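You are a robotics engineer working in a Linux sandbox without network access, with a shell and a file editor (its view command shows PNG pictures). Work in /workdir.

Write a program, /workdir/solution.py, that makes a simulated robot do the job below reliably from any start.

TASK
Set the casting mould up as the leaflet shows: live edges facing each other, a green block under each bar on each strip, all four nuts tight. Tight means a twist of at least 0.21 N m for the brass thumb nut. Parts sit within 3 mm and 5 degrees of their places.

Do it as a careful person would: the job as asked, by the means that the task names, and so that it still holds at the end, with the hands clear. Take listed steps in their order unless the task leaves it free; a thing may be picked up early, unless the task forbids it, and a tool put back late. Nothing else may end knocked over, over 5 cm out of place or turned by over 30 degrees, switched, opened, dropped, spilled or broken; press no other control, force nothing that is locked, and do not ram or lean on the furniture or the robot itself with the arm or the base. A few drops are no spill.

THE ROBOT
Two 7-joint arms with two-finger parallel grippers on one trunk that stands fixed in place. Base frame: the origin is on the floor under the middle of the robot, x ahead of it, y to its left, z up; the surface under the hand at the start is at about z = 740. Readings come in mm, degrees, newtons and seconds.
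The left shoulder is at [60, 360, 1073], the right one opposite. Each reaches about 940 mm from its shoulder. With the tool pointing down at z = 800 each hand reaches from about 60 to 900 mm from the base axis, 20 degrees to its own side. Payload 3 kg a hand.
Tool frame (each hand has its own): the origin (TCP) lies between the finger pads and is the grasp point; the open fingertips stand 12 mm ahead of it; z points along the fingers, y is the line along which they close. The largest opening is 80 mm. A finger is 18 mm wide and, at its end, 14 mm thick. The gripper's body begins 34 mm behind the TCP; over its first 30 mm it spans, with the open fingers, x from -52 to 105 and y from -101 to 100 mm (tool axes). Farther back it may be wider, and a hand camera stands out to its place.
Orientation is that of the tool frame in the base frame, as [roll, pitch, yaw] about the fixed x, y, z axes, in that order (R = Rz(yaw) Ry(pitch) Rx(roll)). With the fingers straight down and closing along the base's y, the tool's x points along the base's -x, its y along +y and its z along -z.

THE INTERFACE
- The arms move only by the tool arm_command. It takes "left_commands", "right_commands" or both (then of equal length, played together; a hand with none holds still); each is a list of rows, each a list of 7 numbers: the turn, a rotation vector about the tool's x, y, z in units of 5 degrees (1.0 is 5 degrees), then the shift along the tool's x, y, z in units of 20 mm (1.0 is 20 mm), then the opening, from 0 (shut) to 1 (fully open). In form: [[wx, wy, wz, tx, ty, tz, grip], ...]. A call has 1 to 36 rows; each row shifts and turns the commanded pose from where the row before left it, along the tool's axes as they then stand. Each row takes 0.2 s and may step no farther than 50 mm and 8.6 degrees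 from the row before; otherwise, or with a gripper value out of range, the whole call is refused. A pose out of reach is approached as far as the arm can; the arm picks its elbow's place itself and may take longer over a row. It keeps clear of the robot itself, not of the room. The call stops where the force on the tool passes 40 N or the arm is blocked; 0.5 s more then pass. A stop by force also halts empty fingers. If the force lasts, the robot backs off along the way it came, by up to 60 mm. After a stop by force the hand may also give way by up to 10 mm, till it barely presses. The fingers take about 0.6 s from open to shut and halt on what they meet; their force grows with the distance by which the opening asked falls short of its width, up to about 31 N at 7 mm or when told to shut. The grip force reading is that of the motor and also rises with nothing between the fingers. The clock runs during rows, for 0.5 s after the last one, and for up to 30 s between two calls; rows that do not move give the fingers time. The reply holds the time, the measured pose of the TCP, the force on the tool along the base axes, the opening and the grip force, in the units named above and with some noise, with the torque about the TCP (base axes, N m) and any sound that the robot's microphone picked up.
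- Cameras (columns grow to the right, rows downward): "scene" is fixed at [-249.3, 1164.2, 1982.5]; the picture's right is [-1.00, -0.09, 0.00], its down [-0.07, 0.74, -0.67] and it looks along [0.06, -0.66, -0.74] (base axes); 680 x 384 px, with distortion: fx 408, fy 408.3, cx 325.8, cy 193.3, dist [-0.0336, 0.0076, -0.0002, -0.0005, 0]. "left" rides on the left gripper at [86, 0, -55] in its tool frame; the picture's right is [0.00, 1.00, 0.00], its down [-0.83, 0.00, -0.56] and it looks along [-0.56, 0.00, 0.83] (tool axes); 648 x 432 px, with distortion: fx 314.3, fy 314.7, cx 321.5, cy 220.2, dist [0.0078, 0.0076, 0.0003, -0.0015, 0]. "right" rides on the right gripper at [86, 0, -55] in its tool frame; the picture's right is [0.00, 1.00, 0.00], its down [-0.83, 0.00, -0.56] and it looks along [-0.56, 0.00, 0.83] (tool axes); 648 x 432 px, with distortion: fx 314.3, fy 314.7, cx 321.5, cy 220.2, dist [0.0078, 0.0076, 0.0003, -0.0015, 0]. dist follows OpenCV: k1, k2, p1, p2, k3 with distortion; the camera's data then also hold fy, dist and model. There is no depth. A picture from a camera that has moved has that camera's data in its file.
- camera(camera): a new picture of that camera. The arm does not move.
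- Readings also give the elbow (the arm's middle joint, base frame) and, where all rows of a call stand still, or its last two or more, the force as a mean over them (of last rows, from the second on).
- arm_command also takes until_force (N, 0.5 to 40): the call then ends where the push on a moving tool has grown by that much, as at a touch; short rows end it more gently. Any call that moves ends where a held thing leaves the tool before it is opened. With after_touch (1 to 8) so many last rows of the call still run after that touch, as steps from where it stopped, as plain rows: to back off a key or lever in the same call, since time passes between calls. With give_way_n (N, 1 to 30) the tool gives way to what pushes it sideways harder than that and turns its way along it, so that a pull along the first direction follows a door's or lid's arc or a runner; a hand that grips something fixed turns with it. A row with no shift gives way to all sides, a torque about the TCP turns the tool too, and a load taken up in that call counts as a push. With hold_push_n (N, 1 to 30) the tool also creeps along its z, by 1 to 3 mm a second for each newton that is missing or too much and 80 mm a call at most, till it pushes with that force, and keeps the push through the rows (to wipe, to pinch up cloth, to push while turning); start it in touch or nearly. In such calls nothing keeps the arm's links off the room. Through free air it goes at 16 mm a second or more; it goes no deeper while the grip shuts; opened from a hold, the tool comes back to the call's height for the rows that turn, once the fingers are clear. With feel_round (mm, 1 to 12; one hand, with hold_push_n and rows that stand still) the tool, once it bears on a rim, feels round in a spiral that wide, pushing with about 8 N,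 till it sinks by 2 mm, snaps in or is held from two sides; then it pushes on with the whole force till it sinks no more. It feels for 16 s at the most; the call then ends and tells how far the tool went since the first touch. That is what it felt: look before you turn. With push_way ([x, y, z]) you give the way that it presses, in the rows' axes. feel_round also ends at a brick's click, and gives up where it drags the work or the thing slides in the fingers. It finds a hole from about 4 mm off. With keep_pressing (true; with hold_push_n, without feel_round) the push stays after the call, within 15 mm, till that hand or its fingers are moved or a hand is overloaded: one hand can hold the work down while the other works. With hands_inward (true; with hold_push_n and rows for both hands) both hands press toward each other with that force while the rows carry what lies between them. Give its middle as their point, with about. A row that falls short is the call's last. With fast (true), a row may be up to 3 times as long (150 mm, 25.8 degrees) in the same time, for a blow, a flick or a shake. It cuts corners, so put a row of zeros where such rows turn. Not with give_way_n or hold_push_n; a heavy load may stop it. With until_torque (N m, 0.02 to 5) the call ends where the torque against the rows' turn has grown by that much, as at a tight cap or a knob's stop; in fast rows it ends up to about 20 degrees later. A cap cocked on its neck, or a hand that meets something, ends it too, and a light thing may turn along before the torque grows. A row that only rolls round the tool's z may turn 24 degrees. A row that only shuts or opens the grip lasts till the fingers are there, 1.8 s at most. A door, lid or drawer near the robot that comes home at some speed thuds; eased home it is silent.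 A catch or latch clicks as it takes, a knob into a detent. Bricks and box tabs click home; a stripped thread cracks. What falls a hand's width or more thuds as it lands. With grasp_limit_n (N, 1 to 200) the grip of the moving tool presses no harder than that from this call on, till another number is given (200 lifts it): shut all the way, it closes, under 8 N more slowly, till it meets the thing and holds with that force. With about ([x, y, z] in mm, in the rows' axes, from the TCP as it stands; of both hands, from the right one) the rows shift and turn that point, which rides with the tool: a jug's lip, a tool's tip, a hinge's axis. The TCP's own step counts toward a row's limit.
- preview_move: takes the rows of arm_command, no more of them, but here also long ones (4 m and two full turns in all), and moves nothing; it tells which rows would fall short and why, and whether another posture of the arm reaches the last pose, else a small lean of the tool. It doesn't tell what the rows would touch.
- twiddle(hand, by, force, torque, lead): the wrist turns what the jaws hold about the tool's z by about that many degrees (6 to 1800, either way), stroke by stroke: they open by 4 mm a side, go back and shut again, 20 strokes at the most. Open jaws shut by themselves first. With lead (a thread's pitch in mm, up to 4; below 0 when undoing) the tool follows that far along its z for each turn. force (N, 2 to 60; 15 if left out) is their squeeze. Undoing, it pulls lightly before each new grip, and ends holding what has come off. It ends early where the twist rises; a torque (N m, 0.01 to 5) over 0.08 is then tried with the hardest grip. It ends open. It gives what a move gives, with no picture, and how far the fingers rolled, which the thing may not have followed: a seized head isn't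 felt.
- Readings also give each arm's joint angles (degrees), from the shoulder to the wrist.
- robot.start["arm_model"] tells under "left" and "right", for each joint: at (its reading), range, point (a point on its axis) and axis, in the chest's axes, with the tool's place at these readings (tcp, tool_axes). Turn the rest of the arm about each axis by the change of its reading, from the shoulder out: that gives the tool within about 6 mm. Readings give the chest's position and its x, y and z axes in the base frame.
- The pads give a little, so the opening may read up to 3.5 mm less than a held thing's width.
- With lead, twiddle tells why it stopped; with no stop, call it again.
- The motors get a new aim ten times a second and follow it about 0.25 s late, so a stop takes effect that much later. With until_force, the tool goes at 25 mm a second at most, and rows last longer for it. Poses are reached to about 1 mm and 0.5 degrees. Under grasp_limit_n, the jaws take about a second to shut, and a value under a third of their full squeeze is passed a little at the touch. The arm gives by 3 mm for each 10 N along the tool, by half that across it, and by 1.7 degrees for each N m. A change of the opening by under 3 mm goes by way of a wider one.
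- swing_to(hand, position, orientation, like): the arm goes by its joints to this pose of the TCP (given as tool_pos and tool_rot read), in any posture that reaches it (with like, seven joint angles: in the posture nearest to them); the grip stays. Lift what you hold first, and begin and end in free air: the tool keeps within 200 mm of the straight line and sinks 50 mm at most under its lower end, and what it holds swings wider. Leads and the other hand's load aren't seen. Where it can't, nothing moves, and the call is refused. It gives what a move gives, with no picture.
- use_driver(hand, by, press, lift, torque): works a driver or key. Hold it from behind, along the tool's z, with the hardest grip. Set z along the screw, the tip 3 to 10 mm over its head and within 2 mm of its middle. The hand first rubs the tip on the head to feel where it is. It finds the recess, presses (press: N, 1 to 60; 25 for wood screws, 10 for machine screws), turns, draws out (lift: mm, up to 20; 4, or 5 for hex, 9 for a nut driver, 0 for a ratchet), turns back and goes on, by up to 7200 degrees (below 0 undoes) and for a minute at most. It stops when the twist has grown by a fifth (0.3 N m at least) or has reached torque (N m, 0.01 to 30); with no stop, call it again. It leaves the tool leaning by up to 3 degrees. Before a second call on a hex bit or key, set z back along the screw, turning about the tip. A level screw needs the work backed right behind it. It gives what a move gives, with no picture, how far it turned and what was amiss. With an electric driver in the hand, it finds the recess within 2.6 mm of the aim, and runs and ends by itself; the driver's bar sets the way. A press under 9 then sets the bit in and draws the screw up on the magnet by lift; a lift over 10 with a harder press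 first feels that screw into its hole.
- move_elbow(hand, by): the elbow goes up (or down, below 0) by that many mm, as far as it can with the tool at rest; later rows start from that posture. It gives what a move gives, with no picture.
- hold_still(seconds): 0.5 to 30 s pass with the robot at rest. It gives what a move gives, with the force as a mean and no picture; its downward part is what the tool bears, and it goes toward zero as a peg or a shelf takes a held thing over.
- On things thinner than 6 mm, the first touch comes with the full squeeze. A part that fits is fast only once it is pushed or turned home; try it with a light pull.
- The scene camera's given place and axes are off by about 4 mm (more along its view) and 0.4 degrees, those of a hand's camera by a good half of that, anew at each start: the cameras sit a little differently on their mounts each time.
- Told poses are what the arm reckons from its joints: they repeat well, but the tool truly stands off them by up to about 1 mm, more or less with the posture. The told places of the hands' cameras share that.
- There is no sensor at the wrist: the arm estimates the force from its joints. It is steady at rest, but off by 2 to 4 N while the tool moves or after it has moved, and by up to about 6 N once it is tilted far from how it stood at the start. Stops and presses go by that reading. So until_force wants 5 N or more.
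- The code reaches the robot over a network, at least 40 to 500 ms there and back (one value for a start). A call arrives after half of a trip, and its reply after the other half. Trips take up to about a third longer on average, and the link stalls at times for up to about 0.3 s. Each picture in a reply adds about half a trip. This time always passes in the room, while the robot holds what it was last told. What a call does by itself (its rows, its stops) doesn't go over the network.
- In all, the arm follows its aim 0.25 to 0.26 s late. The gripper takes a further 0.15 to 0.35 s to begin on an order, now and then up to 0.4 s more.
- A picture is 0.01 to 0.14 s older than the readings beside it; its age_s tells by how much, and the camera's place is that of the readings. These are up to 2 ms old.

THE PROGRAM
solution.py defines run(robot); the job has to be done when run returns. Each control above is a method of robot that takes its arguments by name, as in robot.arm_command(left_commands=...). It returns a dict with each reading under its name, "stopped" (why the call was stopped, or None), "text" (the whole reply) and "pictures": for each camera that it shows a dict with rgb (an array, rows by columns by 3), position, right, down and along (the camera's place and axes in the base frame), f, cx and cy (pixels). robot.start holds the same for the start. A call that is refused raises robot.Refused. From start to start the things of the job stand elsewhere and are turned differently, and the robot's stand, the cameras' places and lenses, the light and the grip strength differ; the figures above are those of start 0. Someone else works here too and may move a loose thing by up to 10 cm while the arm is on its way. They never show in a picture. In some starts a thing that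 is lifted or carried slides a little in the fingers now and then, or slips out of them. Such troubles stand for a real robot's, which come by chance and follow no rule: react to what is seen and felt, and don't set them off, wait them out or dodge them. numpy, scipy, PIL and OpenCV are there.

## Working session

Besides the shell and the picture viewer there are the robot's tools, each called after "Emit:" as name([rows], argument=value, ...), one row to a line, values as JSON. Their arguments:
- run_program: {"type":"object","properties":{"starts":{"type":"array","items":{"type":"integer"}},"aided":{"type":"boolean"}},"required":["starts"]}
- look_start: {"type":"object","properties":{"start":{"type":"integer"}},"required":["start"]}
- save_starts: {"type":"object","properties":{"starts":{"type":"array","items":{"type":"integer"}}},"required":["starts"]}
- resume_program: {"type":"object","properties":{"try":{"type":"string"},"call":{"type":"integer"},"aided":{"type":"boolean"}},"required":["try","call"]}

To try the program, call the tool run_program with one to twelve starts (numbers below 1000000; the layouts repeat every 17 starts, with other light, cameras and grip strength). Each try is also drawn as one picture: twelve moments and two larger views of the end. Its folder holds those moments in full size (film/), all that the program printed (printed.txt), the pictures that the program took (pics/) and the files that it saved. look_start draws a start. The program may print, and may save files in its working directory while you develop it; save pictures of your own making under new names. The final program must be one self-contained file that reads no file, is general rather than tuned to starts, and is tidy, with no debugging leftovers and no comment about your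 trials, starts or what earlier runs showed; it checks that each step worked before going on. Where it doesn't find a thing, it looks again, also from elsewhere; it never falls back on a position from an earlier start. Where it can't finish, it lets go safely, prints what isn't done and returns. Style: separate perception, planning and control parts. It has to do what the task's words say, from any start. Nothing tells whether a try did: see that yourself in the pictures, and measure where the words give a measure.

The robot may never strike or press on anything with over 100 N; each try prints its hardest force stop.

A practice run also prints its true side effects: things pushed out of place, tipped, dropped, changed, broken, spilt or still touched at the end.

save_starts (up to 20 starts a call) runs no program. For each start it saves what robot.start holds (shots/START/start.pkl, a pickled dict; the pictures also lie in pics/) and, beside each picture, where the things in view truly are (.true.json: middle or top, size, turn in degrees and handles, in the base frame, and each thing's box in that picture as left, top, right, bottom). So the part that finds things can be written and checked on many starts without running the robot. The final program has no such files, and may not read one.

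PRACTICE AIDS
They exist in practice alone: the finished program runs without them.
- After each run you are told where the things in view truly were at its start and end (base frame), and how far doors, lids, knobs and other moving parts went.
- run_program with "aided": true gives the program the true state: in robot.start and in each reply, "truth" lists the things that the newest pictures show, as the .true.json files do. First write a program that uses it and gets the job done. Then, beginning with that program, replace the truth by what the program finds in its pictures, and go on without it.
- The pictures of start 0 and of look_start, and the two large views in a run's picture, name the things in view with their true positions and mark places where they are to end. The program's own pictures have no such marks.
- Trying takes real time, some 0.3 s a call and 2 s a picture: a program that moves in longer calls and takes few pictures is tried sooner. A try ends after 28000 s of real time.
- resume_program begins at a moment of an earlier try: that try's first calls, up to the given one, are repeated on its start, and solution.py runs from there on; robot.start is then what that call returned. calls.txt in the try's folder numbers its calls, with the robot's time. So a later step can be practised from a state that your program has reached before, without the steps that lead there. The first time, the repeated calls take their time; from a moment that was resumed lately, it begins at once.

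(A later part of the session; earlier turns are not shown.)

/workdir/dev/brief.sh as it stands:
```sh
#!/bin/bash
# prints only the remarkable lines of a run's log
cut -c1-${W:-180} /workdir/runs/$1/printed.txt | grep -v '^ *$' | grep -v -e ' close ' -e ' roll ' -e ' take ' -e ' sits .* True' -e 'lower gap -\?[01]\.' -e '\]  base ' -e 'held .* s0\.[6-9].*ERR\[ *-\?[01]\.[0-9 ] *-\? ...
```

```bash
cd /workdir && for s in 21 25 28 31 32; do echo "=== $s"; W=190 dev/brief.sh 031_start$s | grep -v 'confirm yellow strip NONE' | head -60; done
```

```text
=== 21
[0|0] WALL 12:00:34
[48|59] missing {}
[48|59] plan red strip [665.7 -57.6 753.5] h-76.5 t3.5 right c19 hold[-40.    0.1  10.5] p0 tw[28.7 -1.4 -3.2] -> STAGE [ 696. -324.  761.]
[56|92]  confirm red strip NONE [665.7 -57.6 753.5] h-76.5 t3.5
a red strip is not where it was
[67|104]  search red strip ['[664.7 -56.8 751.3] h-76.7 t0.4 r0 s0.61 ERR[ 0.7  1.2 -0.7] t0']
[67|104] missing {}
[67|104] plan red strip [664.7 -56.8 752. ] h-76.7 t0.0 right c18 hold[-40.    0.1  10.5] p0 tw[28.4  0.  -0. ] -> STAGE [ 696. -324.  761.]
[73|120]  confirm red strip NONE [664.7 -56.8 752. ] h-76.7 t0.0
a red strip is not where it was
[84|131]  search red strip ['[664.5 -56.9 751.5] h-76.8 t0.6 r0 s0.62 ERR[ 0.5  1.1 -0.5] t0']
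[84|131] missing {}
[84|131] plan red strip [664.5 -56.9 752. ] h-76.8 t0.0 right c18 hold[-40.    0.1  10.5] p0 tw[28.4  0.  -0. ] -> STAGE [ 696. -324.  761.]
[90|147]  confirm red strip NONE [664.5 -56.9 752. ] h-76.8 t0.0
a red strip is not where it was
[101|159]  search red strip ['[664.8 -56.8 751.3] h-76.8 t0.5 r0 s0.63 ERR[ 0.8  1.2 -0.7] t0']
[101|159] missing {}
[101|159] plan red strip [664.8 -56.8 752. ] h-76.8 t0.0 right c18 hold[-40.    0.1  10.5] p0 tw[28.4  0.  -0. ] -> STAGE [ 696. -324.  761.]
[107|176] plan red strip [663.6 -56.7 752. ] h-76.3 t0.0 right c18 hold[-40.    0.1  10.5] p0 tw[28.8  0.  -0. ] -> STAGE [ 696. -324.  761.]
[115|190]   lower gap 2.9 xy [ 1.1 -0.7] F [-1.4  0.8  4.9] T [-1.6  3.6  0.3] 
[117|193] plan nut [666.3 136.6 747.7] h45.0 t1.8 right c27 hold[-2.7  0.  12.6] p15 tw[ 5.8 11.6 -9.5] -> STAGE [ 844.  -172.   747.5]
[123|200] plan nut [665.  138.2 747.6] h-89.9 t1.0 right c27 hold[-2.7  0.  12.6] p15 tw[ 5.8 11.6 -9.5] -> STAGE [ 844.  -172.   747.5]
[131|217]   lower gap 2.9 xy [ 0.5 -0.4] F [-0.7  2.2  3.2] T [-4.5  1.7  1.1] 
[270|435] SWING left [3.0, -6.7, 4.7, 128.0, 0.4, 58.6, 7.2]
[287|460]   lower gap 3.7 xy [0.3 0.4] F [ 0.8 -0.1  0.9] T [ 2.2 -0.4  0.5] stopped in row 7 (
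   (1 presses)
[310|492]   lower gap 6.0 xy [ 0.3 -0.3] F [ 0.8 -1.1 -1. ] T [2.3 0.5 0.3] stopped in row 7 (
   (1 presses)
[403|623]  held block s0.47 n18 d(tool)[-0.2  0.3  3.1] rot[-0.1  3.6 -0. ] in tool [ 0.5  0.3 13.3] ERR[ 0.4  0.5 -0.7] t0
[405|625]  held block s0.48 n16 d(tool)[-0.  0.  0.] rot[-0.2  0.   0. ] in tool [ 0.4  0.3 13.4] ERR[ 0.7  0.6 -0.1] t3
[407|628]   lower gap 2.0 xy [-0.   0.8] F [1. 1. 2.] T [-1.5  2.   0.7] 
[425|653]  held block s0.69 n23 d(tool)[-0.3  0.9  0. ] rot[ 0.1  3.3 -0. ] in tool [0.3 0.8 9.9] ERR[ 0.8  2.  -0.3] t0
[427|654]  held block s0.40 n17 d(tool)[-0.1  0.4 -0. ] rot[0.1 0.  0. ] in tool [0.2 1.2 9.8] ERR[0.4 1.4 0.3] t3
the base doesn't show where it was
[450|687]   lower gap 2.9 xy [0.9 0.9] F [-0.2  0.4  1.6] T [-0.5 -0.4  0.5] stopped in row 8 (
[500|754] STOP stopped in row 9 (right hand): the held thing left the tool; the commanded pose is now the measured one
the right arm was stopped: stopped in row 9 (right hand): the held thing left the tool; the commanded pose is now the measured one
[512|768]  search bar ['[ 793.3 -257.5  754. ] h-0.8 t2.0 r0 s0.87 ERR[-0.7  0.5 -1. ] t0']
[512|768] missing {}
[526|794]  held bar s0.95 n44 d(tool)[-0.3  1.5  3.3] rot[-0.3 -0.2 -0.4] in tool [-0.5  1.5 10.5] ERR[-1.   2.2  1.6] t0
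the fingers missed a bar
[548|826]  confirm bar NONE [ 840.8 -423.   755. ] h-0.3 t0.0
a bar is not where it was
[559|837]  search bar ['[ 864.9 -341.4  754.7] h3.7 t0.9 r0 s0.84 ERR[ 0.9  0.6 -0.3] t0']
[559|837] missing {}
[575|867]   lower gap 8.1 xy [1.2 0.7] F [-1.1  0.8  3. ] T [0.4 2.4 0.7] stopped in row 19 
   (1 presses)
[600|906]  held nut s0.88 n41 d(tool)[0.2 0.6 0.2] rot[-0.4  0.2 -0. ] in tool [0.2 0.6 8.7] ERR[-136.6 -288.4  -96.7] t0
[725|1233] plan nut [ 844.5 -172.4  747.5] h67.3 t0.0 right c32 hold[-2.7  0.  12.6] p15 tw[ 9.  12.1 -8.8] -> STAGE [ 708.  -260.   756.5]
[733|1244] plan nut [ 844.4 -172.2  747.8] h-90.1 t1.9 right c32 hold[-2.7  0.  12.6] p15 tw[ 9.  12.1 -8.8] -> STAGE [ 708.  -260.   756.5]
[741|1260]   lower gap 3.4 xy [0.4 0.2] F [0.8 0.1 5.1] T [-0.5  0.6 -0.3] 
[759|1282]   lower gap 8.7 xy [ 0.2 -0.2] F [-0.3  1.4  0.3] T [ 0.5 -0.2  1.7] stopped in row 8 (
   (3 presses)
The mould is set up and all four nuts are tight.
[826|1433] END 12:39:22
=== 25
[0|0] WALL 12:00:28
[48|67] missing {'bar': 1}
[74|123] missing {}
[124|211]  sits yellow strip False [ 2.3 30.7 10.9] h-0.0 t0.6
a yellow strip doesn't sit right
[140|237]  held yellow strip s0.76 n54 d(tool)[ 0.5  0.  -0. ] rot[ 0.2  0.8 -1. ] in tool [-21.8  -2.2  14.1] ERR[-0.7  1.1 -3.6] t4
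[142|239]  held yellow strip s0.72 n50 d(tool)[ 0.1 -0.2 -0.1] rot[ 0.2  0.9 -0.1] in tool [-21.7  -2.4  14. ] ERR[-0.9  1.1 -2.9] t3
[144|243]   lower gap 3.5 xy [ 0.  -0.2] F [-1.1 -0.9 -1.2] T [ 0.  -3.2  1.7] stopped in row 9 (
[173|285]   lower gap 3.5 xy [0.3 0.5] F [-0.7  0.5 -0.9] T [-2.6 -2.5 -0.6] stopped in row 7 (
   (2 presses)
[266|439] STOP stopped in row 11 (right hand): the held thing left the tool; the commanded pose is now the measured one
the right arm was stopped: stopped in row 11 (right hand): the held thing left the tool; the commanded pose is now the measured one
[278|455]  search block ['[ 460.9 -137.1  753. ] h-174.7 t90.9 r0 s0.88 ERR[-0.1 -1.1  1. ] t90']
[278|455] missing {}
[294|487]  held block s0.78 n25 d(tool)[ 0.4 -0.9  0.8] rot[-0.4  0.4 -0. ] in tool [ 0.4 -0.9 10.6] ERR[-0.1 -2.   1.1] t0
[296|489]  held block s0.80 n20 d(tool)[-0.1 -0.2 -0. ] rot[-0.5 -0.1 -0. ] in tool [ 0.3 -1.1 10.6] ERR[-0.2 -2.1  1.2] t1
[322|536] plan block [ 380.9 -216.5  752.6] h85.5 t87.1 right c53 hold[-7.1  0.   7.1] p45 tw[-73.1  19.8  37.1] -> STAGE [680.  -68.  755.3]
[330|555] plan block [ 380.8 -216.6  752.4] h88.4 t87.9 right c53 hold[-7.1  0.   7.1] p45 tw[-70.2  18.2  38.8] -> STAGE [680.  -68.  755.3]
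[360|610] plan block [ 460.9 -137.1  752.2] h-174.7 t90.9 left c60 hold[-7.1  0.   7.1] p45 tw[11.7 24.2 36.9] -> STAGE [660.  152.  755.3]
[368|627] plan block [ 461.3 -136.2  752.2] h-176.2 t90.6 left c59 hold[-7.1  0.   7.1] p45 tw[10.2 25.3 36.4] -> STAGE [660.  152.  755.3]
[376|646]   lower gap 2.9 xy [ 1.  -0.6] F [-0.8 -1.1  0. ] T [ 1.  -1.1 -0.4] stopped in row 8 (
[420|716] STOP stopped in row 1 (right hand): the held thing left the tool; the commanded pose is now the measured one
the right arm can't rise
[425|726] SWING right [-0.4, -7.1, 5.1, 128.5, 0.6, 58.7, 4.3]
[434|736]  search bar ['[ 588.9 -318.   754.4] h1.4 t0.6 r0 s0.89 ERR[-1.1 -1.  -0.6] t0']
[434|736] missing {}
[530|961]   lower gap 10.7 xy [-0.2  0.3] F [0.5 1.2 0. ] T [-0.5 -0.2 -0.6] stopped in row 7 (
   (4 presses)
[567|1068] STOP stopped in row 1 (left hand): the held thing left the tool; the commanded pose is now the measured one
the left arm was stopped: stopped in row 1 (left hand): the held thing left the tool; the commanded pose is now the measured one
[579|1086]  search nut ['[482.5 433.8 756.7] h-0.0 t0.2 r0 s0.93 ERR[ 1.5 -0.2  0.7] t0']
[579|1086] missing {}
[597|1118]   lower gap 11.0 xy [0.7 1. ] F [-1.9 -1.2  1.2] T [ 1.2 -1.8  1.3] stopped in row 5 (
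   (1 presses)
[667|1285]  held nut s0.82 n39 d(tool)[0.  0.3 0.1] rot[ 0.2  0.2 -0. ] in tool [-0.7  0.3 13.2] ERR[-110.8    0.6  -32.7] t0
The mould is set up and all four nuts are tight.
[728|1438] END 12:38:41
=== 28
[0|0] WALL 12:00:27
[48|70] missing {}
[54|100]  confirm yellow strip [ 489.6 -197.3  760.8] h180.0 t0.4 s0.59 d[ 1.2 -1.2 -0.2  0.4  0.   0.1] ERR[-0.4  0.7 -0.2] t0
[62|115]  held yellow strip s0.42 n18 d(tool)[ 0.  -0.4  0.1] rot[ 0.1 -0.3  0.2] in tool [-7.  -3.6  5.4] ERR[ 0.2  0.2 -0.4] t0
[64|117]  held yellow strip s0.44 n19 d(tool)[ 0.  -0.1 -0. ] rot[ 0.1  0.3 -0.4] in tool [-7.  -3.7  5.3] ERR[-0.3 -0.8 -0.3] t0
[76|138]  confirm red strip NONE [ 489.4 -134.9  754.1] h-1.3 t2.8
a red strip is not where it was
[87|152]  search red strip ['[ 490.1 -128.3  759.9] h179.7 t0.2 r0 s0.91 ERR[ 0.1 -0.3 -1.1] t0']
[87|152] missing {}
[101|186]  held red strip s0.60 n36 d(tool)[ 0.2 -1.3 -0.2] rot[ 0.2  0.5 -1.8] in tool [-21.3  -1.5  10.8] ERR[-1.2 -1.7 -2.1] t4
[103|188]  held red strip s0.75 n50 d(tool)[1.  1.3 5. ] rot[-0.5  3.9  1.1] in tool [-20.3  -0.2  15.8] ERR[-0.4  0.5  2.7] t4
[137|245] plan long wall [602.1 105.4 761. ] h89.6 t0.0 right c38 hold[-24.   0.  23.] p0 tw[ 5.4 -4.5 -5.4] -> STAGE [456. -76. 761.]
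[145|264] plan long wall [601.7 105.3 761. ] h89.3 t0.0 right c38 hold[-24.   0.  23.] p0 tw[ 5.1 -4.5 -5.4] -> STAGE [456. -76. 761.]
[153|288]   lower gap 2.7 xy [-0.2  0.2] F [-0.2 -1.2 -0.1] T [ 0.4 -1.4 -0.5] stopped in row 8 (
[177|328]   lower gap 2.3 xy [-0.2  0.9] F [0.4 2.4 0.7] T [2.4 0.3 0.4] 
[185|338]  sits long wall False [-2.3 56.6 17.4] h0.0 t1.9
a long wall doesn't sit right
[190|347] SWING left [3.6, -8.2, 25.5, 128.8, 4.0, 58.6, 27.1]
[201|364]  held long wall s0.76 n25 d(tool)[-0.  -0.3 -0.1] rot[ 0.3  0.1 -0.1] in tool [ 0.4 -0.2 22.7] ERR[-0.6 -0.4  2. ] t0
[203|366]  held long wall s0.76 n25 d(tool)[ 0.  -0.1  0. ] rot[ 0.1 -0.1 -0. ] in tool [ 0.4 -0.3 22.8] ERR[ 0.1 -0.8  2.1] t1
[207|374]   lower gap 2.0 xy [-0.3 -0.3] F [0.2 1.7 3.9] T [ 2.  -1.4  1.2] 
[215|384]  sits long wall False [-1.  56.  17.1] h-0.2 t1.9
a long wall doesn't sit right
[229|405]  held long wall s0.76 n26 d(tool)[-0.  -0.1 -0.3] rot[0.  0.4 0.1] in tool [-0.7  0.  22.9] ERR[-0.5 -0.1  2.2] t0
[231|407]  held long wall s0.76 n26 d(tool)[ 0.  -0.1  0. ] rot[ 0.1 -0.1  0. ] in tool [-0.6 -0.1 23. ] ERR[-0.3 -0.8  2.1] t0
[279|485]  held short wall s0.75 n25 d(tool)[0.3 0.3 0.1] rot[-0.1 -0.1 -0.3] in tool [ 7.  -0.5 22.5] ERR[-1.2 -0.6 -2.3] t1
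[281|493]   lower gap 2.8 xy [ 0.9 -0.2] F [1.3 1.  2.4] T [ 0.5 -0.1  1.4] stopped in row 24 
   (15 presses)
[345|609]  held block s0.50 n15 d(tool)[-0.7  0.1 -0.7] rot[-0.2  0.1 -0. ] in tool [0.2 0.1 9.7] ERR[ 0.2 -0.2 -1. ] t0
[347|611]  held block s0.29 n11 d(tool)[-0.  -0.1 -0.1] rot[-0.2  0.2 -0. ] in tool [ 0.2 -0.   9.6] ERR[-0.  -0.3 -1.1] t0
[387|682]  held block s0.54 n16 d(tool)[0.3 0.  0.2] rot[-0.2  0.2 -0. ] in tool [-0.3  0.1  8.9] ERR[-0.2  0.5 -0.9] t1
[430|759] STOP stopped in row 1 (right hand): the held thing left the tool; the commanded pose is now the measured one
the right arm was stopped: stopped in row 1 (right hand): the held thing left the tool; the commanded pose is now the measured one
[442|775]  search bar ['[ 489.5 -266.5  753.7] h-0.5 t1.0 r0 s0.89 ERR[-0.5  0.5 -1.3] t0']
[442|775] missing {}
[455|804] HEARD ['heard: thud']
[455|804] STOP stopped in row 14 (right hand): the held thing left the tool; the commanded pose is now the measured one
the right arm was stopped: stopped in row 14 (right hand): the held thing left the tool; the commanded pose is now the measured one
[467|823]  search bar ['[ 485.3 -211.3  753.7] h24.2 t0.2 r0 s0.90 ERR[-0.7 -0.3 -1.3] t0']
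[467|823] missing {}
[480|849] STOP stopped in row 1 (right hand): the held thing left the tool; the commanded pose is now the measured one
the right arm was stopped: stopped in row 1 (right hand): the held thing left the tool; the commanded pose is now the measured one
[488|863] SWING right [-0.7, -28.4, 17.2, 147.7, 9.2, 59.9, 9.9]
[494|872]  search bar ['[ 485.5 -211.1  754.4] h24.5 t0.1 r0 s0.86 ERR[-0.5 -0.1 -0.6] t0']
[494|872] missing {}
[507|901] HEARD ['heard: thud']
[507|901] STOP stopped in row 11 (right hand): the held thing left the tool; the commanded pose is now the measured one
the right arm was stopped: stopped in row 11 (right hand): the held thing left the tool; the commanded pose is now the measured one
[519|918]  search bar ['[ 481.7 -160.6  753.8] h45.9 t2.0 r0 s0.94 ERR[-0.3  0.4 -1.2] t0']
[519|918] missing {}
[535|952]   lower gap 30.8 xy [ 0.3 -0.4] F [-0.4  0.6 -0.5] T [ 0.1 -2.  -0.8] stopped in row 7 (
   (1 presses)
[560|996] STOP stopped in row 1 (left hand): the held thing left the tool; the commanded pose is now the measured one
the left arm was stopped: stopped in row 1 (left hand): the held thing left the tool; the commanded pose is now the measured one
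[572|1012]  search nut ['[400.4 527.9 748.2] h-0.0 t1.1 r0 s0.89 ERR[ 0.4 -0.1  1.2] t0']
[572|1012] missing {}
[585|1044] STOP stopped in row 11 (left hand): the held thing left the tool; the commanded pose is now the measured one
the left arm was stopped: stopped in row 11 (left hand): the held thing left the tool; the commanded pose is now the measured one
[590|1054] SWING left [8.4, -24.2, 19.9, 144.0, 9.5, 59.2, 21.5]
[599|1067]  search nut ['[390.3 320.6 757.6] h-0.1 t8.9 r0 s0.92 ERR[-0.7 -0.4  0.6] t5']
=== 31
[0|0] WALL 11:59:52
[48|53] missing {'short wall': 1}
[74|101] missing {}
[132|185]  confirm long wall [551.3 305.  769. ] h0.2 t0.2 s0.54 d[ 0.8 -0.2 -1.  -0.1 -0.1  0.2] ERR[ 1.3  0.  -1. ] t0
[161|222] STOP stopped in row 3 (left hand): the held thing left the tool; the commanded pose is now the measured one
the left arm was stopped: stopped in row 3 (left hand): the held thing left the tool; the commanded pose is now the measured one
[173|234]  search long wall ['[550.4 245.1 769.1] h-179.8 t0.3 r0 s0.77 ERR[ 0.4  0.1 -0.9] t0']
[173|234] missing {}
[193|267]   lower gap 4.4 xy [ 0.3 -0.4] F [-1.1  0.3  1. ] T [-0.9 -2.3 -0.6] stopped in row 7 (
   (1 presses)
[266|366]  held block s0.45 n13 d(tool)[0.  0.1 0. ] rot[-0.1  0.2  0. ] in tool [0.5 0.2 9.6] ERR[0.2 0.8 0.5] t1
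[310|422] plan block [ 371.9 -368.   756.9] h90.0 t89.2 right c46 hold[-7.1  0.   7.1] p45 tw[-43.6  -1.1  44.2] -> STAGE [ 536.  -204.   764.3]
[316|432] plan block [ 372.1 -367.9  752.1] h90.4 t89.9 right c46 hold[-7.1  0.   7.1] p45 tw[-43.2  -1.4  44.9] -> STAGE [ 536.  -204.   764.3]
[450|666]   lower gap 10.1 xy [ 0.6 -0.4] F [-1.3 -0.1  2.5] T [ 0.8 -1.3  0.1] stopped in row 6 (
   (1 presses)
[488|764]   lower gap 10.5 xy [-0.3 -0.1] F [-0.9  0.8  1.5] T [-0.4 -1.4  0.4] stopped in row 5 (
   (2 presses)
[542|885] plan nut [648.1 206.2 749.3] h43.9 t15.5 left c23 hold[-2.7  0.  12.6] p15 tw[-34.2   0.5   0.1] -> STAGE [432.  124.  747.5]
[548|892] plan nut [647.4 206.4 749.4] h43.9 t16.0 left c23 hold[-2.7  0.  12.6] p15 tw[-33.4   0.9   0.2] -> STAGE [432.  124.  747.5]
[556|906]   lower gap 3.2 xy [ 0.1 -0.1] F [-0.4  0.5  1.4] T [ 1.1 -1.7 -1.8] stopped in row 9 (
[572|925]  held nut s0.83 n42 d(tool)[ 0.3 -0.3  0.5] rot[ 0.2  0.3 -0. ] in tool [ 0.3 -0.3  9. ] ERR[-101.3  -41.5  -32.2] t0
[574|928]   lower gap 9.7 xy [0.2 0.5] F [-1.2 -0.7  0.1] T [ 1.7 -2.8 -0.5] stopped in row 8 (
   (1 presses)
The mould is set up and all four nuts are tight.
[644|1082] END 12:32:54
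=== 32
[0|0] WALL 11:59:56
[48|51] missing {}
the fingers missed a red strip
[68|104]  confirm red strip NONE [ 589.2 -277.6  761. ] h179.8 t0.0
a red strip is not where it was
[79|115]  search red strip ['[ 523.4 -277.9  759.7] h-178.0 t0.7 r0 s0.92 ERR[-0.6  1.1 -1.3] t0']
[79|115] missing {}
[93|146]  held red strip s0.82 n46 d(tool)[0.3 1.3 4.3] rot[ 0.2  0.2 -0.1] in tool [-22.    1.1  18.5] ERR[-1.4  1.   2.1] t3
[95|148]  held red strip s0.81 n46 d(tool)[-0.1 -0.   0.2] rot[ 0.1  0.1 -0.1] in tool [-22.1   1.1  18.7] ERR[-1.3  1.4  2.3] t3
[147|214]   lower gap 7.2 xy [ 0.6 -0.2] F [-0.1 -0.1 -0.9] T [-0.5  1.2  0.3] stopped in row 7 (
   (4 presses)
[169|246]  held long wall s0.69 n24 d(tool)[0.  0.8 0.5] rot[-0.9 -0.6 -0.3] in tool [-0.   0.7 24.2] ERR[-0.6  2.1  1.2] t2
[175|253]   lower gap 3.9 xy [0.3 0.5] F [ 1.4  0.6 -1.3] T [-0.2  1.1  1.6] stopped in row 7 (
   (1 presses)
[220|310]  held short wall s0.51 n27 d(tool)[ 0.3 -0.3  0.4] rot[-0.  -0.8 -0. ] in tool [-0.1 -0.5 23.5] ERR[-0.6  0.   0.4] t1
[288|400]  held block s0.93 n31 d(tool)[-0.4  0.7  2.8] rot[ 0.4 -0.7  0. ] in tool [-0.4  0.7 12.5] ERR[-0.4  1.7  2.5] t0
[290|402]  held block s0.50 n18 d(tool)[-0.4 -0.1 -0.3] rot[-0.  -0.2  0. ] in tool [-0.8  0.6 12.2] ERR[-0.4  1.7  2.4] t1
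[310|433]  held block s0.57 n18 d(tool)[-0.1 -0.3 -0.1] rot[0.1 0.1 0. ] in tool [-0.1 -0.3  9.3] ERR[ 0.8  0.3 -0.6] t0
[312|434]  held block s0.51 n17 d(tool)[-0.   0.1 -0.1] rot[ 0.2  0.2 -0. ] in tool [-0.2 -0.3  9.1] ERR[ 0.1 -0.6 -0.3] t0
[314|438]   lower gap 2.7 xy [ 0.5 -0.5] F [-1.3  1.8  5.5] T [0.3 2.5 0.3] 
[359|500]   lower gap 9.6 xy [-0.6  0.7] F [0.4 0.8 0.2] T [-1.   0.7  2.3] stopped in row 19 
   (5 presses)
[388|543]  held nut s0.91 n41 d(tool)[0.1 0.2 1.6] rot[-0.2  0.8 -0. ] in tool [0.3 0.1 9.3] ERR[-152.9    5.5  -94.1] t6
[390|546]   lower gap 10.3 xy [0.3 0.6] F [1.1 0.8 0.7] T [-0.6  2.4  0.3] stopped in row 5 (
   (1 presses)
[449|716] plan nut [407.7 173.9 760.4] h-56.2 t42.6 right c32 hold[ 5.2  0.  11.6] p30 tw[-86.4  -8.3  -9.4] -> STAGE [436.   44.  747.5]
[457|730] plan nut [405.7 173.9 759.7] h-84.3 t38.3 right c29 hold[-3.   0.   7.7] p30 tw[90.3 -5.8 -5.9] -> STAGE [432.   -8.  749.2]
[467|754]   lower gap 3.9 xy [ 0.3 -0.1] F [-0.1 -0.4  0.1] T [0.8 0.6 2.1] stopped in row 10 
[489|790]   lower gap 10.5 xy [0.5 0.2] F [-0.4  1.   0. ] T [0.3 1.5 0.2] stopped in row 7 (
   (1 presses)
[550|935] plan nut [692.8 100.9 754.1] h-8.0 t89.2 left c56 hold[-9.1  0.   7.8] p60 tw[-30.1  28.3   7.5] -> STAGE [ 528.  -308.   759.2]
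[558|950] plan nut [692.8 101.1 754.2] h-6.4 t90.9 left c60 hold[-9.1  0.   7.8] p60 tw[-28.5  29.6   8.8] -> STAGE [ 528.  -308.   759.2]
[566|968]   lower gap 2.6 xy [-0.6 -0.1] F [0.8 2.1 4.5] T [-1.2  2.8  1.1] 
The mould is set up and all four nuts are tight.
[642|1126] END 12:33:13
```

```bash
cd /workdir && wc -l src/*.py && cat dev/log.py && cat dev/build.sh
```

```text
    17 src/00_head.py
   279 src/10_geometry.py
   331 src/20_vision.py
   250 src/30_search.py
   113 src/35_bench.py
   611 src/40_planning.py
   161 src/50_arm.py
   447 src/60_skills.py
   153 src/70_job.py
  2362 total

# ---- development logging ----
import time as _time, traceback as _tb, pickle as _pk, zlib as _zl, base64 as _b64
np.set_printoptions(precision=1,suppress=True,linewidth=220)
MOST_TROUBLES=7
_CAP=[1300,1800]
_S={'t':0.0,'n':0,'text':'','truth':None,'fits':[],'joints':[],'state':None}
_KN={'brass thumb nut':'nut','hold-down bar':'bar','long mould wall':'long wall','short mould wall':'short wall','mould base':'base','pressure block':'block','red live-edge strip':'red strip','yellow live-edge strip':'yellow strip'}
def _p(*a): print(f"[{_S['n']}|{_S['t']:.0f}]",*a,flush=True)
class _Robot:
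    def __init__(s,r): s._r=r; s.start=r.start; s.Refused=r.Refused
    def __getattr__(s,name):
        def call(**k):
            if _S['n']>_CAP[0] or _S['t']>_CAP[1]: raise RuntimeError('dev cap')
            o=getattr(s._r,name)(**k); _S['n']+=1; _S['t']=o.get('t',_S['t']); _S['text']=o.get('text','')
            if name=='camera': _S['truth']=o.get('truth')
            if 'heard' in _S['text']: _p('HEARD',[l for l in _S['text'].split('\n') if 'heard' in l])
            if name=='preview_move' and 'every row is in reach' not in _S['text']: _p('PREVIEW',_S['text'][:250])
            if name=='swing_to': _p('SWING',k['hand'],o.get(k['hand']+'_joint angles'))
            if name=='arm_command':
                h='left' if 'left_commands' in k else 'right'
                _S['joints'].append((_S['n'],h,o[h+'_tool_pos'],o[h+'_tool_rot'],o[h+'_joint angles']))
                if 'out of reach' in _S['text']: _p('SHORT',[l[50:220] for l in _S['text'].split('\n') if 'out of reach' in l],o[h+'_joint angles'])
                if o.get('stopped') and not ('until_force' in k or 'until_torque' in k): _p('STOP',o['stopped'])
            return o
        return call
def _wrap(owner,name,after):
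    f=owner[name] if isinstance(owner,dict) else getattr(owner,name)
    def g(*a,**k):
        pre=after(None,a,k,True) ; r=f(*a,**k)
        try: after(r,a,k,pre)
        except Exception as e: _p('LOGERR',name,repr(e)[:100])
        return r
    if isinstance(owner,dict): owner[name]=g
    else: setattr(owner,name,g)
def _post(fn): return lambda r,a,k,pre: None if pre is True else fn(r,*a,**k)
def _ps(P): return f"{P[:3,3]} h{heading(P):.1f} t{tilt(P):.1f}"
def _true(kind,P,frame=None):
    c=[t for t in _S['truth'] or [] if _KN.get(t['name'])==kind]
    if not c: return ''
    t=min(c,key=lambda t:np.linalg.norm(t['centre']-P[:3,3])); d=P[:3,3]-t['centre']
    if kind=='base': d[2]+=29
    if frame is not None: d=frame[:3,:3].T@d
    return f" ERR{d} t{t['tilt']}"
def _keep(what,kind,g,views,others,r):
    _S['fits'].append(dict(n=_S['n'],what=what,kind=kind,guess=g,others=list(others),fit=r and r.pose,score=r and r.score,truth=_S['truth'],
        views=[dict(told=v.told,tool=v.tool,opening=v.opening,correction=v.mount.correction) for v in views]))
_G=globals()
def _confirm(r,kind,g,v,o):
    _keep('confirm',kind,g,v,o,r)
    if not r or not _S.get('inspecting'): _p(' confirm',kind,'NONE '+_ps(g) if r is None else f"{_ps(r.pose)} s{r.score:.2f} d{pose_error(g,r.pose)}"+_true(kind,r.pose))
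_wrap(_G,'confirm',_post(_confirm))
def _held(r,kind,g,v,o):
    _keep('held',kind,g,[v],o,r)
    _p(' held',kind,f"s{r.score:.2f} n{r.count} d(tool){pose_error(v.tool,r.pose)[:3]-pose_error(v.tool,g)[:3]} rot{pose_error(g,r.pose)[3:]} in tool {(inverse(v.tool)@r.pose)[:3,3]}"+_true(kind,r.pose,v.tool))
_wrap(_G,'fit_held',_post(_held))
_wrap(Workplace,'inspect',lambda r,a,k,pre:_S.update(inspecting=pre is True))
_wrap(_G,'sits_right',_post(lambda r,B,p:_p(' sits',p.kind,r,(inverse(B)@p.pose)[:3,3],f"h{heading(inverse(B)@p.pose):.1f} t{tilt(p.pose):.1f}")))
_wrap(_G,'plan_next',_post(lambda r,*a:r and _p('plan',r.part.kind,_ps(r.part.pose),r.side,f"c{r.cost:.0f} hold{r.hold.pose[:3,3]} p{r.hold.pitch:.0f} tw{twist_and_lean(r.side,r.grasp)} ->",'slot' if r.goal.slot else 'RELAY' if r.goal.relay else 'STAGE',r.goal.pose[:3,3])))
_wrap(_G,'plan_onward',_post(lambda r,*a:_p('onward',r and ('slot' if r.slot else 'RELAY' if r.relay else 'STAGE',r.pose[:3,3]))))
_wrap(_G,'search',_post(lambda r,k,*a,**kw:len(a)>4 and a[5] and _p(' search',k,[f"{_ps(f.pose)} r{lying_roll(k,f.pose)} s{f.score:.2f}"+_true(k,f.pose) for f in r])))
_wrap(Arm,'take',_post(lambda r,s,p,P,h:_p('  take',s.side,s.hold.pose[:3,3],'planned',h.pose[:3,3],'J',s.joints)))
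_wrap(Scene,'move_base',lambda r,a,k,pre: a[0].base.copy() if pre is True else distance(pre,a[1])>0.7 and _p(' base',_ps(a[1]),'d',pose_error(pre,a[1])[[0,1,2,5]],_true('base',a[1])))
_wrap(Workplace,'calibrate',_post(lambda r,s,arm:_p('cal',arm.side,r,_ps(s.scene.base),pose_error(np.eye(4),arm.mount.correction))))
_wrap(Workplace,'find_missing',_post(lambda r,s,*a,**k:_p('missing',dict(s.scene.missing()))))
_wrap(Arm,'lower',_post(lambda r,s,g,**k:_p(f'  lower gap {r:.1f} xy',(s.pose-g)[:2,3],'F',s.force,'T',s.torque*10,(s.stopped or '')[:18])))
_wrap(Arm,'press_along',_post(lambda r,s,g,f:_p('  press',(s.pose-g)[:3,3],'F',s.force,'T',s.torque*10,(s.stopped or '')[:60])))
_wrap(Arm,'roll',_post(lambda r,s,a,pace=23,**k:pace<20 and _p(f'  roll {a:.0f} tw {s.twist:.0f}/{s.wound:.0f} z {s.pose[2,3]:.1f} w {s.width:.1f} F',s.force,f'Tz {s.torque[2]:.2f}',(s.stopped or '')[:18])))
_wrap(Arm,'close',_post(lambda r,s,*a:_p(f'  close w {s.width:.1f} F',s.force,f'Tz {s.torque[2]:.2f}')))
_SLOTS=[s for st in STEPS for s in st]
def _dump(job):
    sc=job.scene; b=dict(vars(sc.bench)); b['plan']=(sc.bench.plan.cell,)
    st=dict(base=sc.base,bench=b,parts=[(p.kind,p.pose,p.slot and _SLOTS.index(p.slot),p.tight,p.run_down) for p in sc.parts],n=_S['n'],
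        arms={h:(a.aim,a.grip,a.mount.correction) for h,a in job.place.arms.items()})
    open(f"state_{_S['n']:04d}.bin",'wb').write(_zl.compress(_pk.dumps(st)))
    open('fits.pkl','wb').write(_pk.dumps((_S['fits'],_S['joints'])))
_wrap(Job,'work_on',lambda r,a,k,pre:_dump(a[0]) if pre is True else None)
def _restore(place):
    st=_pk.loads(_zl.decompress(_b64.b64decode(_S['state']))); sc=place.scene; sc.base=st['base']; _S['n']=st['n']
    sc.bench=Bench.__new__(Bench); vars(sc.bench).update(st['bench']); sc.bench.plan=Plan(*BENCH_AREA,st['bench']['plan'][0])
    sc.parts=[Part(k,P,None if i is None else _SLOTS[i],tight=t,run_down=bool(r and r[0])) for k,P,i,t,*r in st['parts']]
    for h,(aim,grip,c) in st['arms'].items():
        a=place.arms[h]; a.aim,a.grip=aim,grip; a.mount.correction=c; a.mount.calibrated=True
_run=run
def run(robot):
    if _S['state']: Workplace.explore=_restore
    _p('WALL',_time.strftime('%H:%M:%S'))
    try: _run(_Robot(robot))
    except Exception: print(_tb.format_exc()[-1500:])
    open('fits.pkl','wb').write(_pk.dumps((_S['fits'],_S['joints'])))
    _p('END',_time.strftime('%H:%M:%S'))
    print(' '*1900)
#!/bin/bash
cd /workdir; cat src/[0-9]*.py > dev/built.py; cat dev/built.py "$@" > solution.py; python3 -m py_compile solution.py
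```

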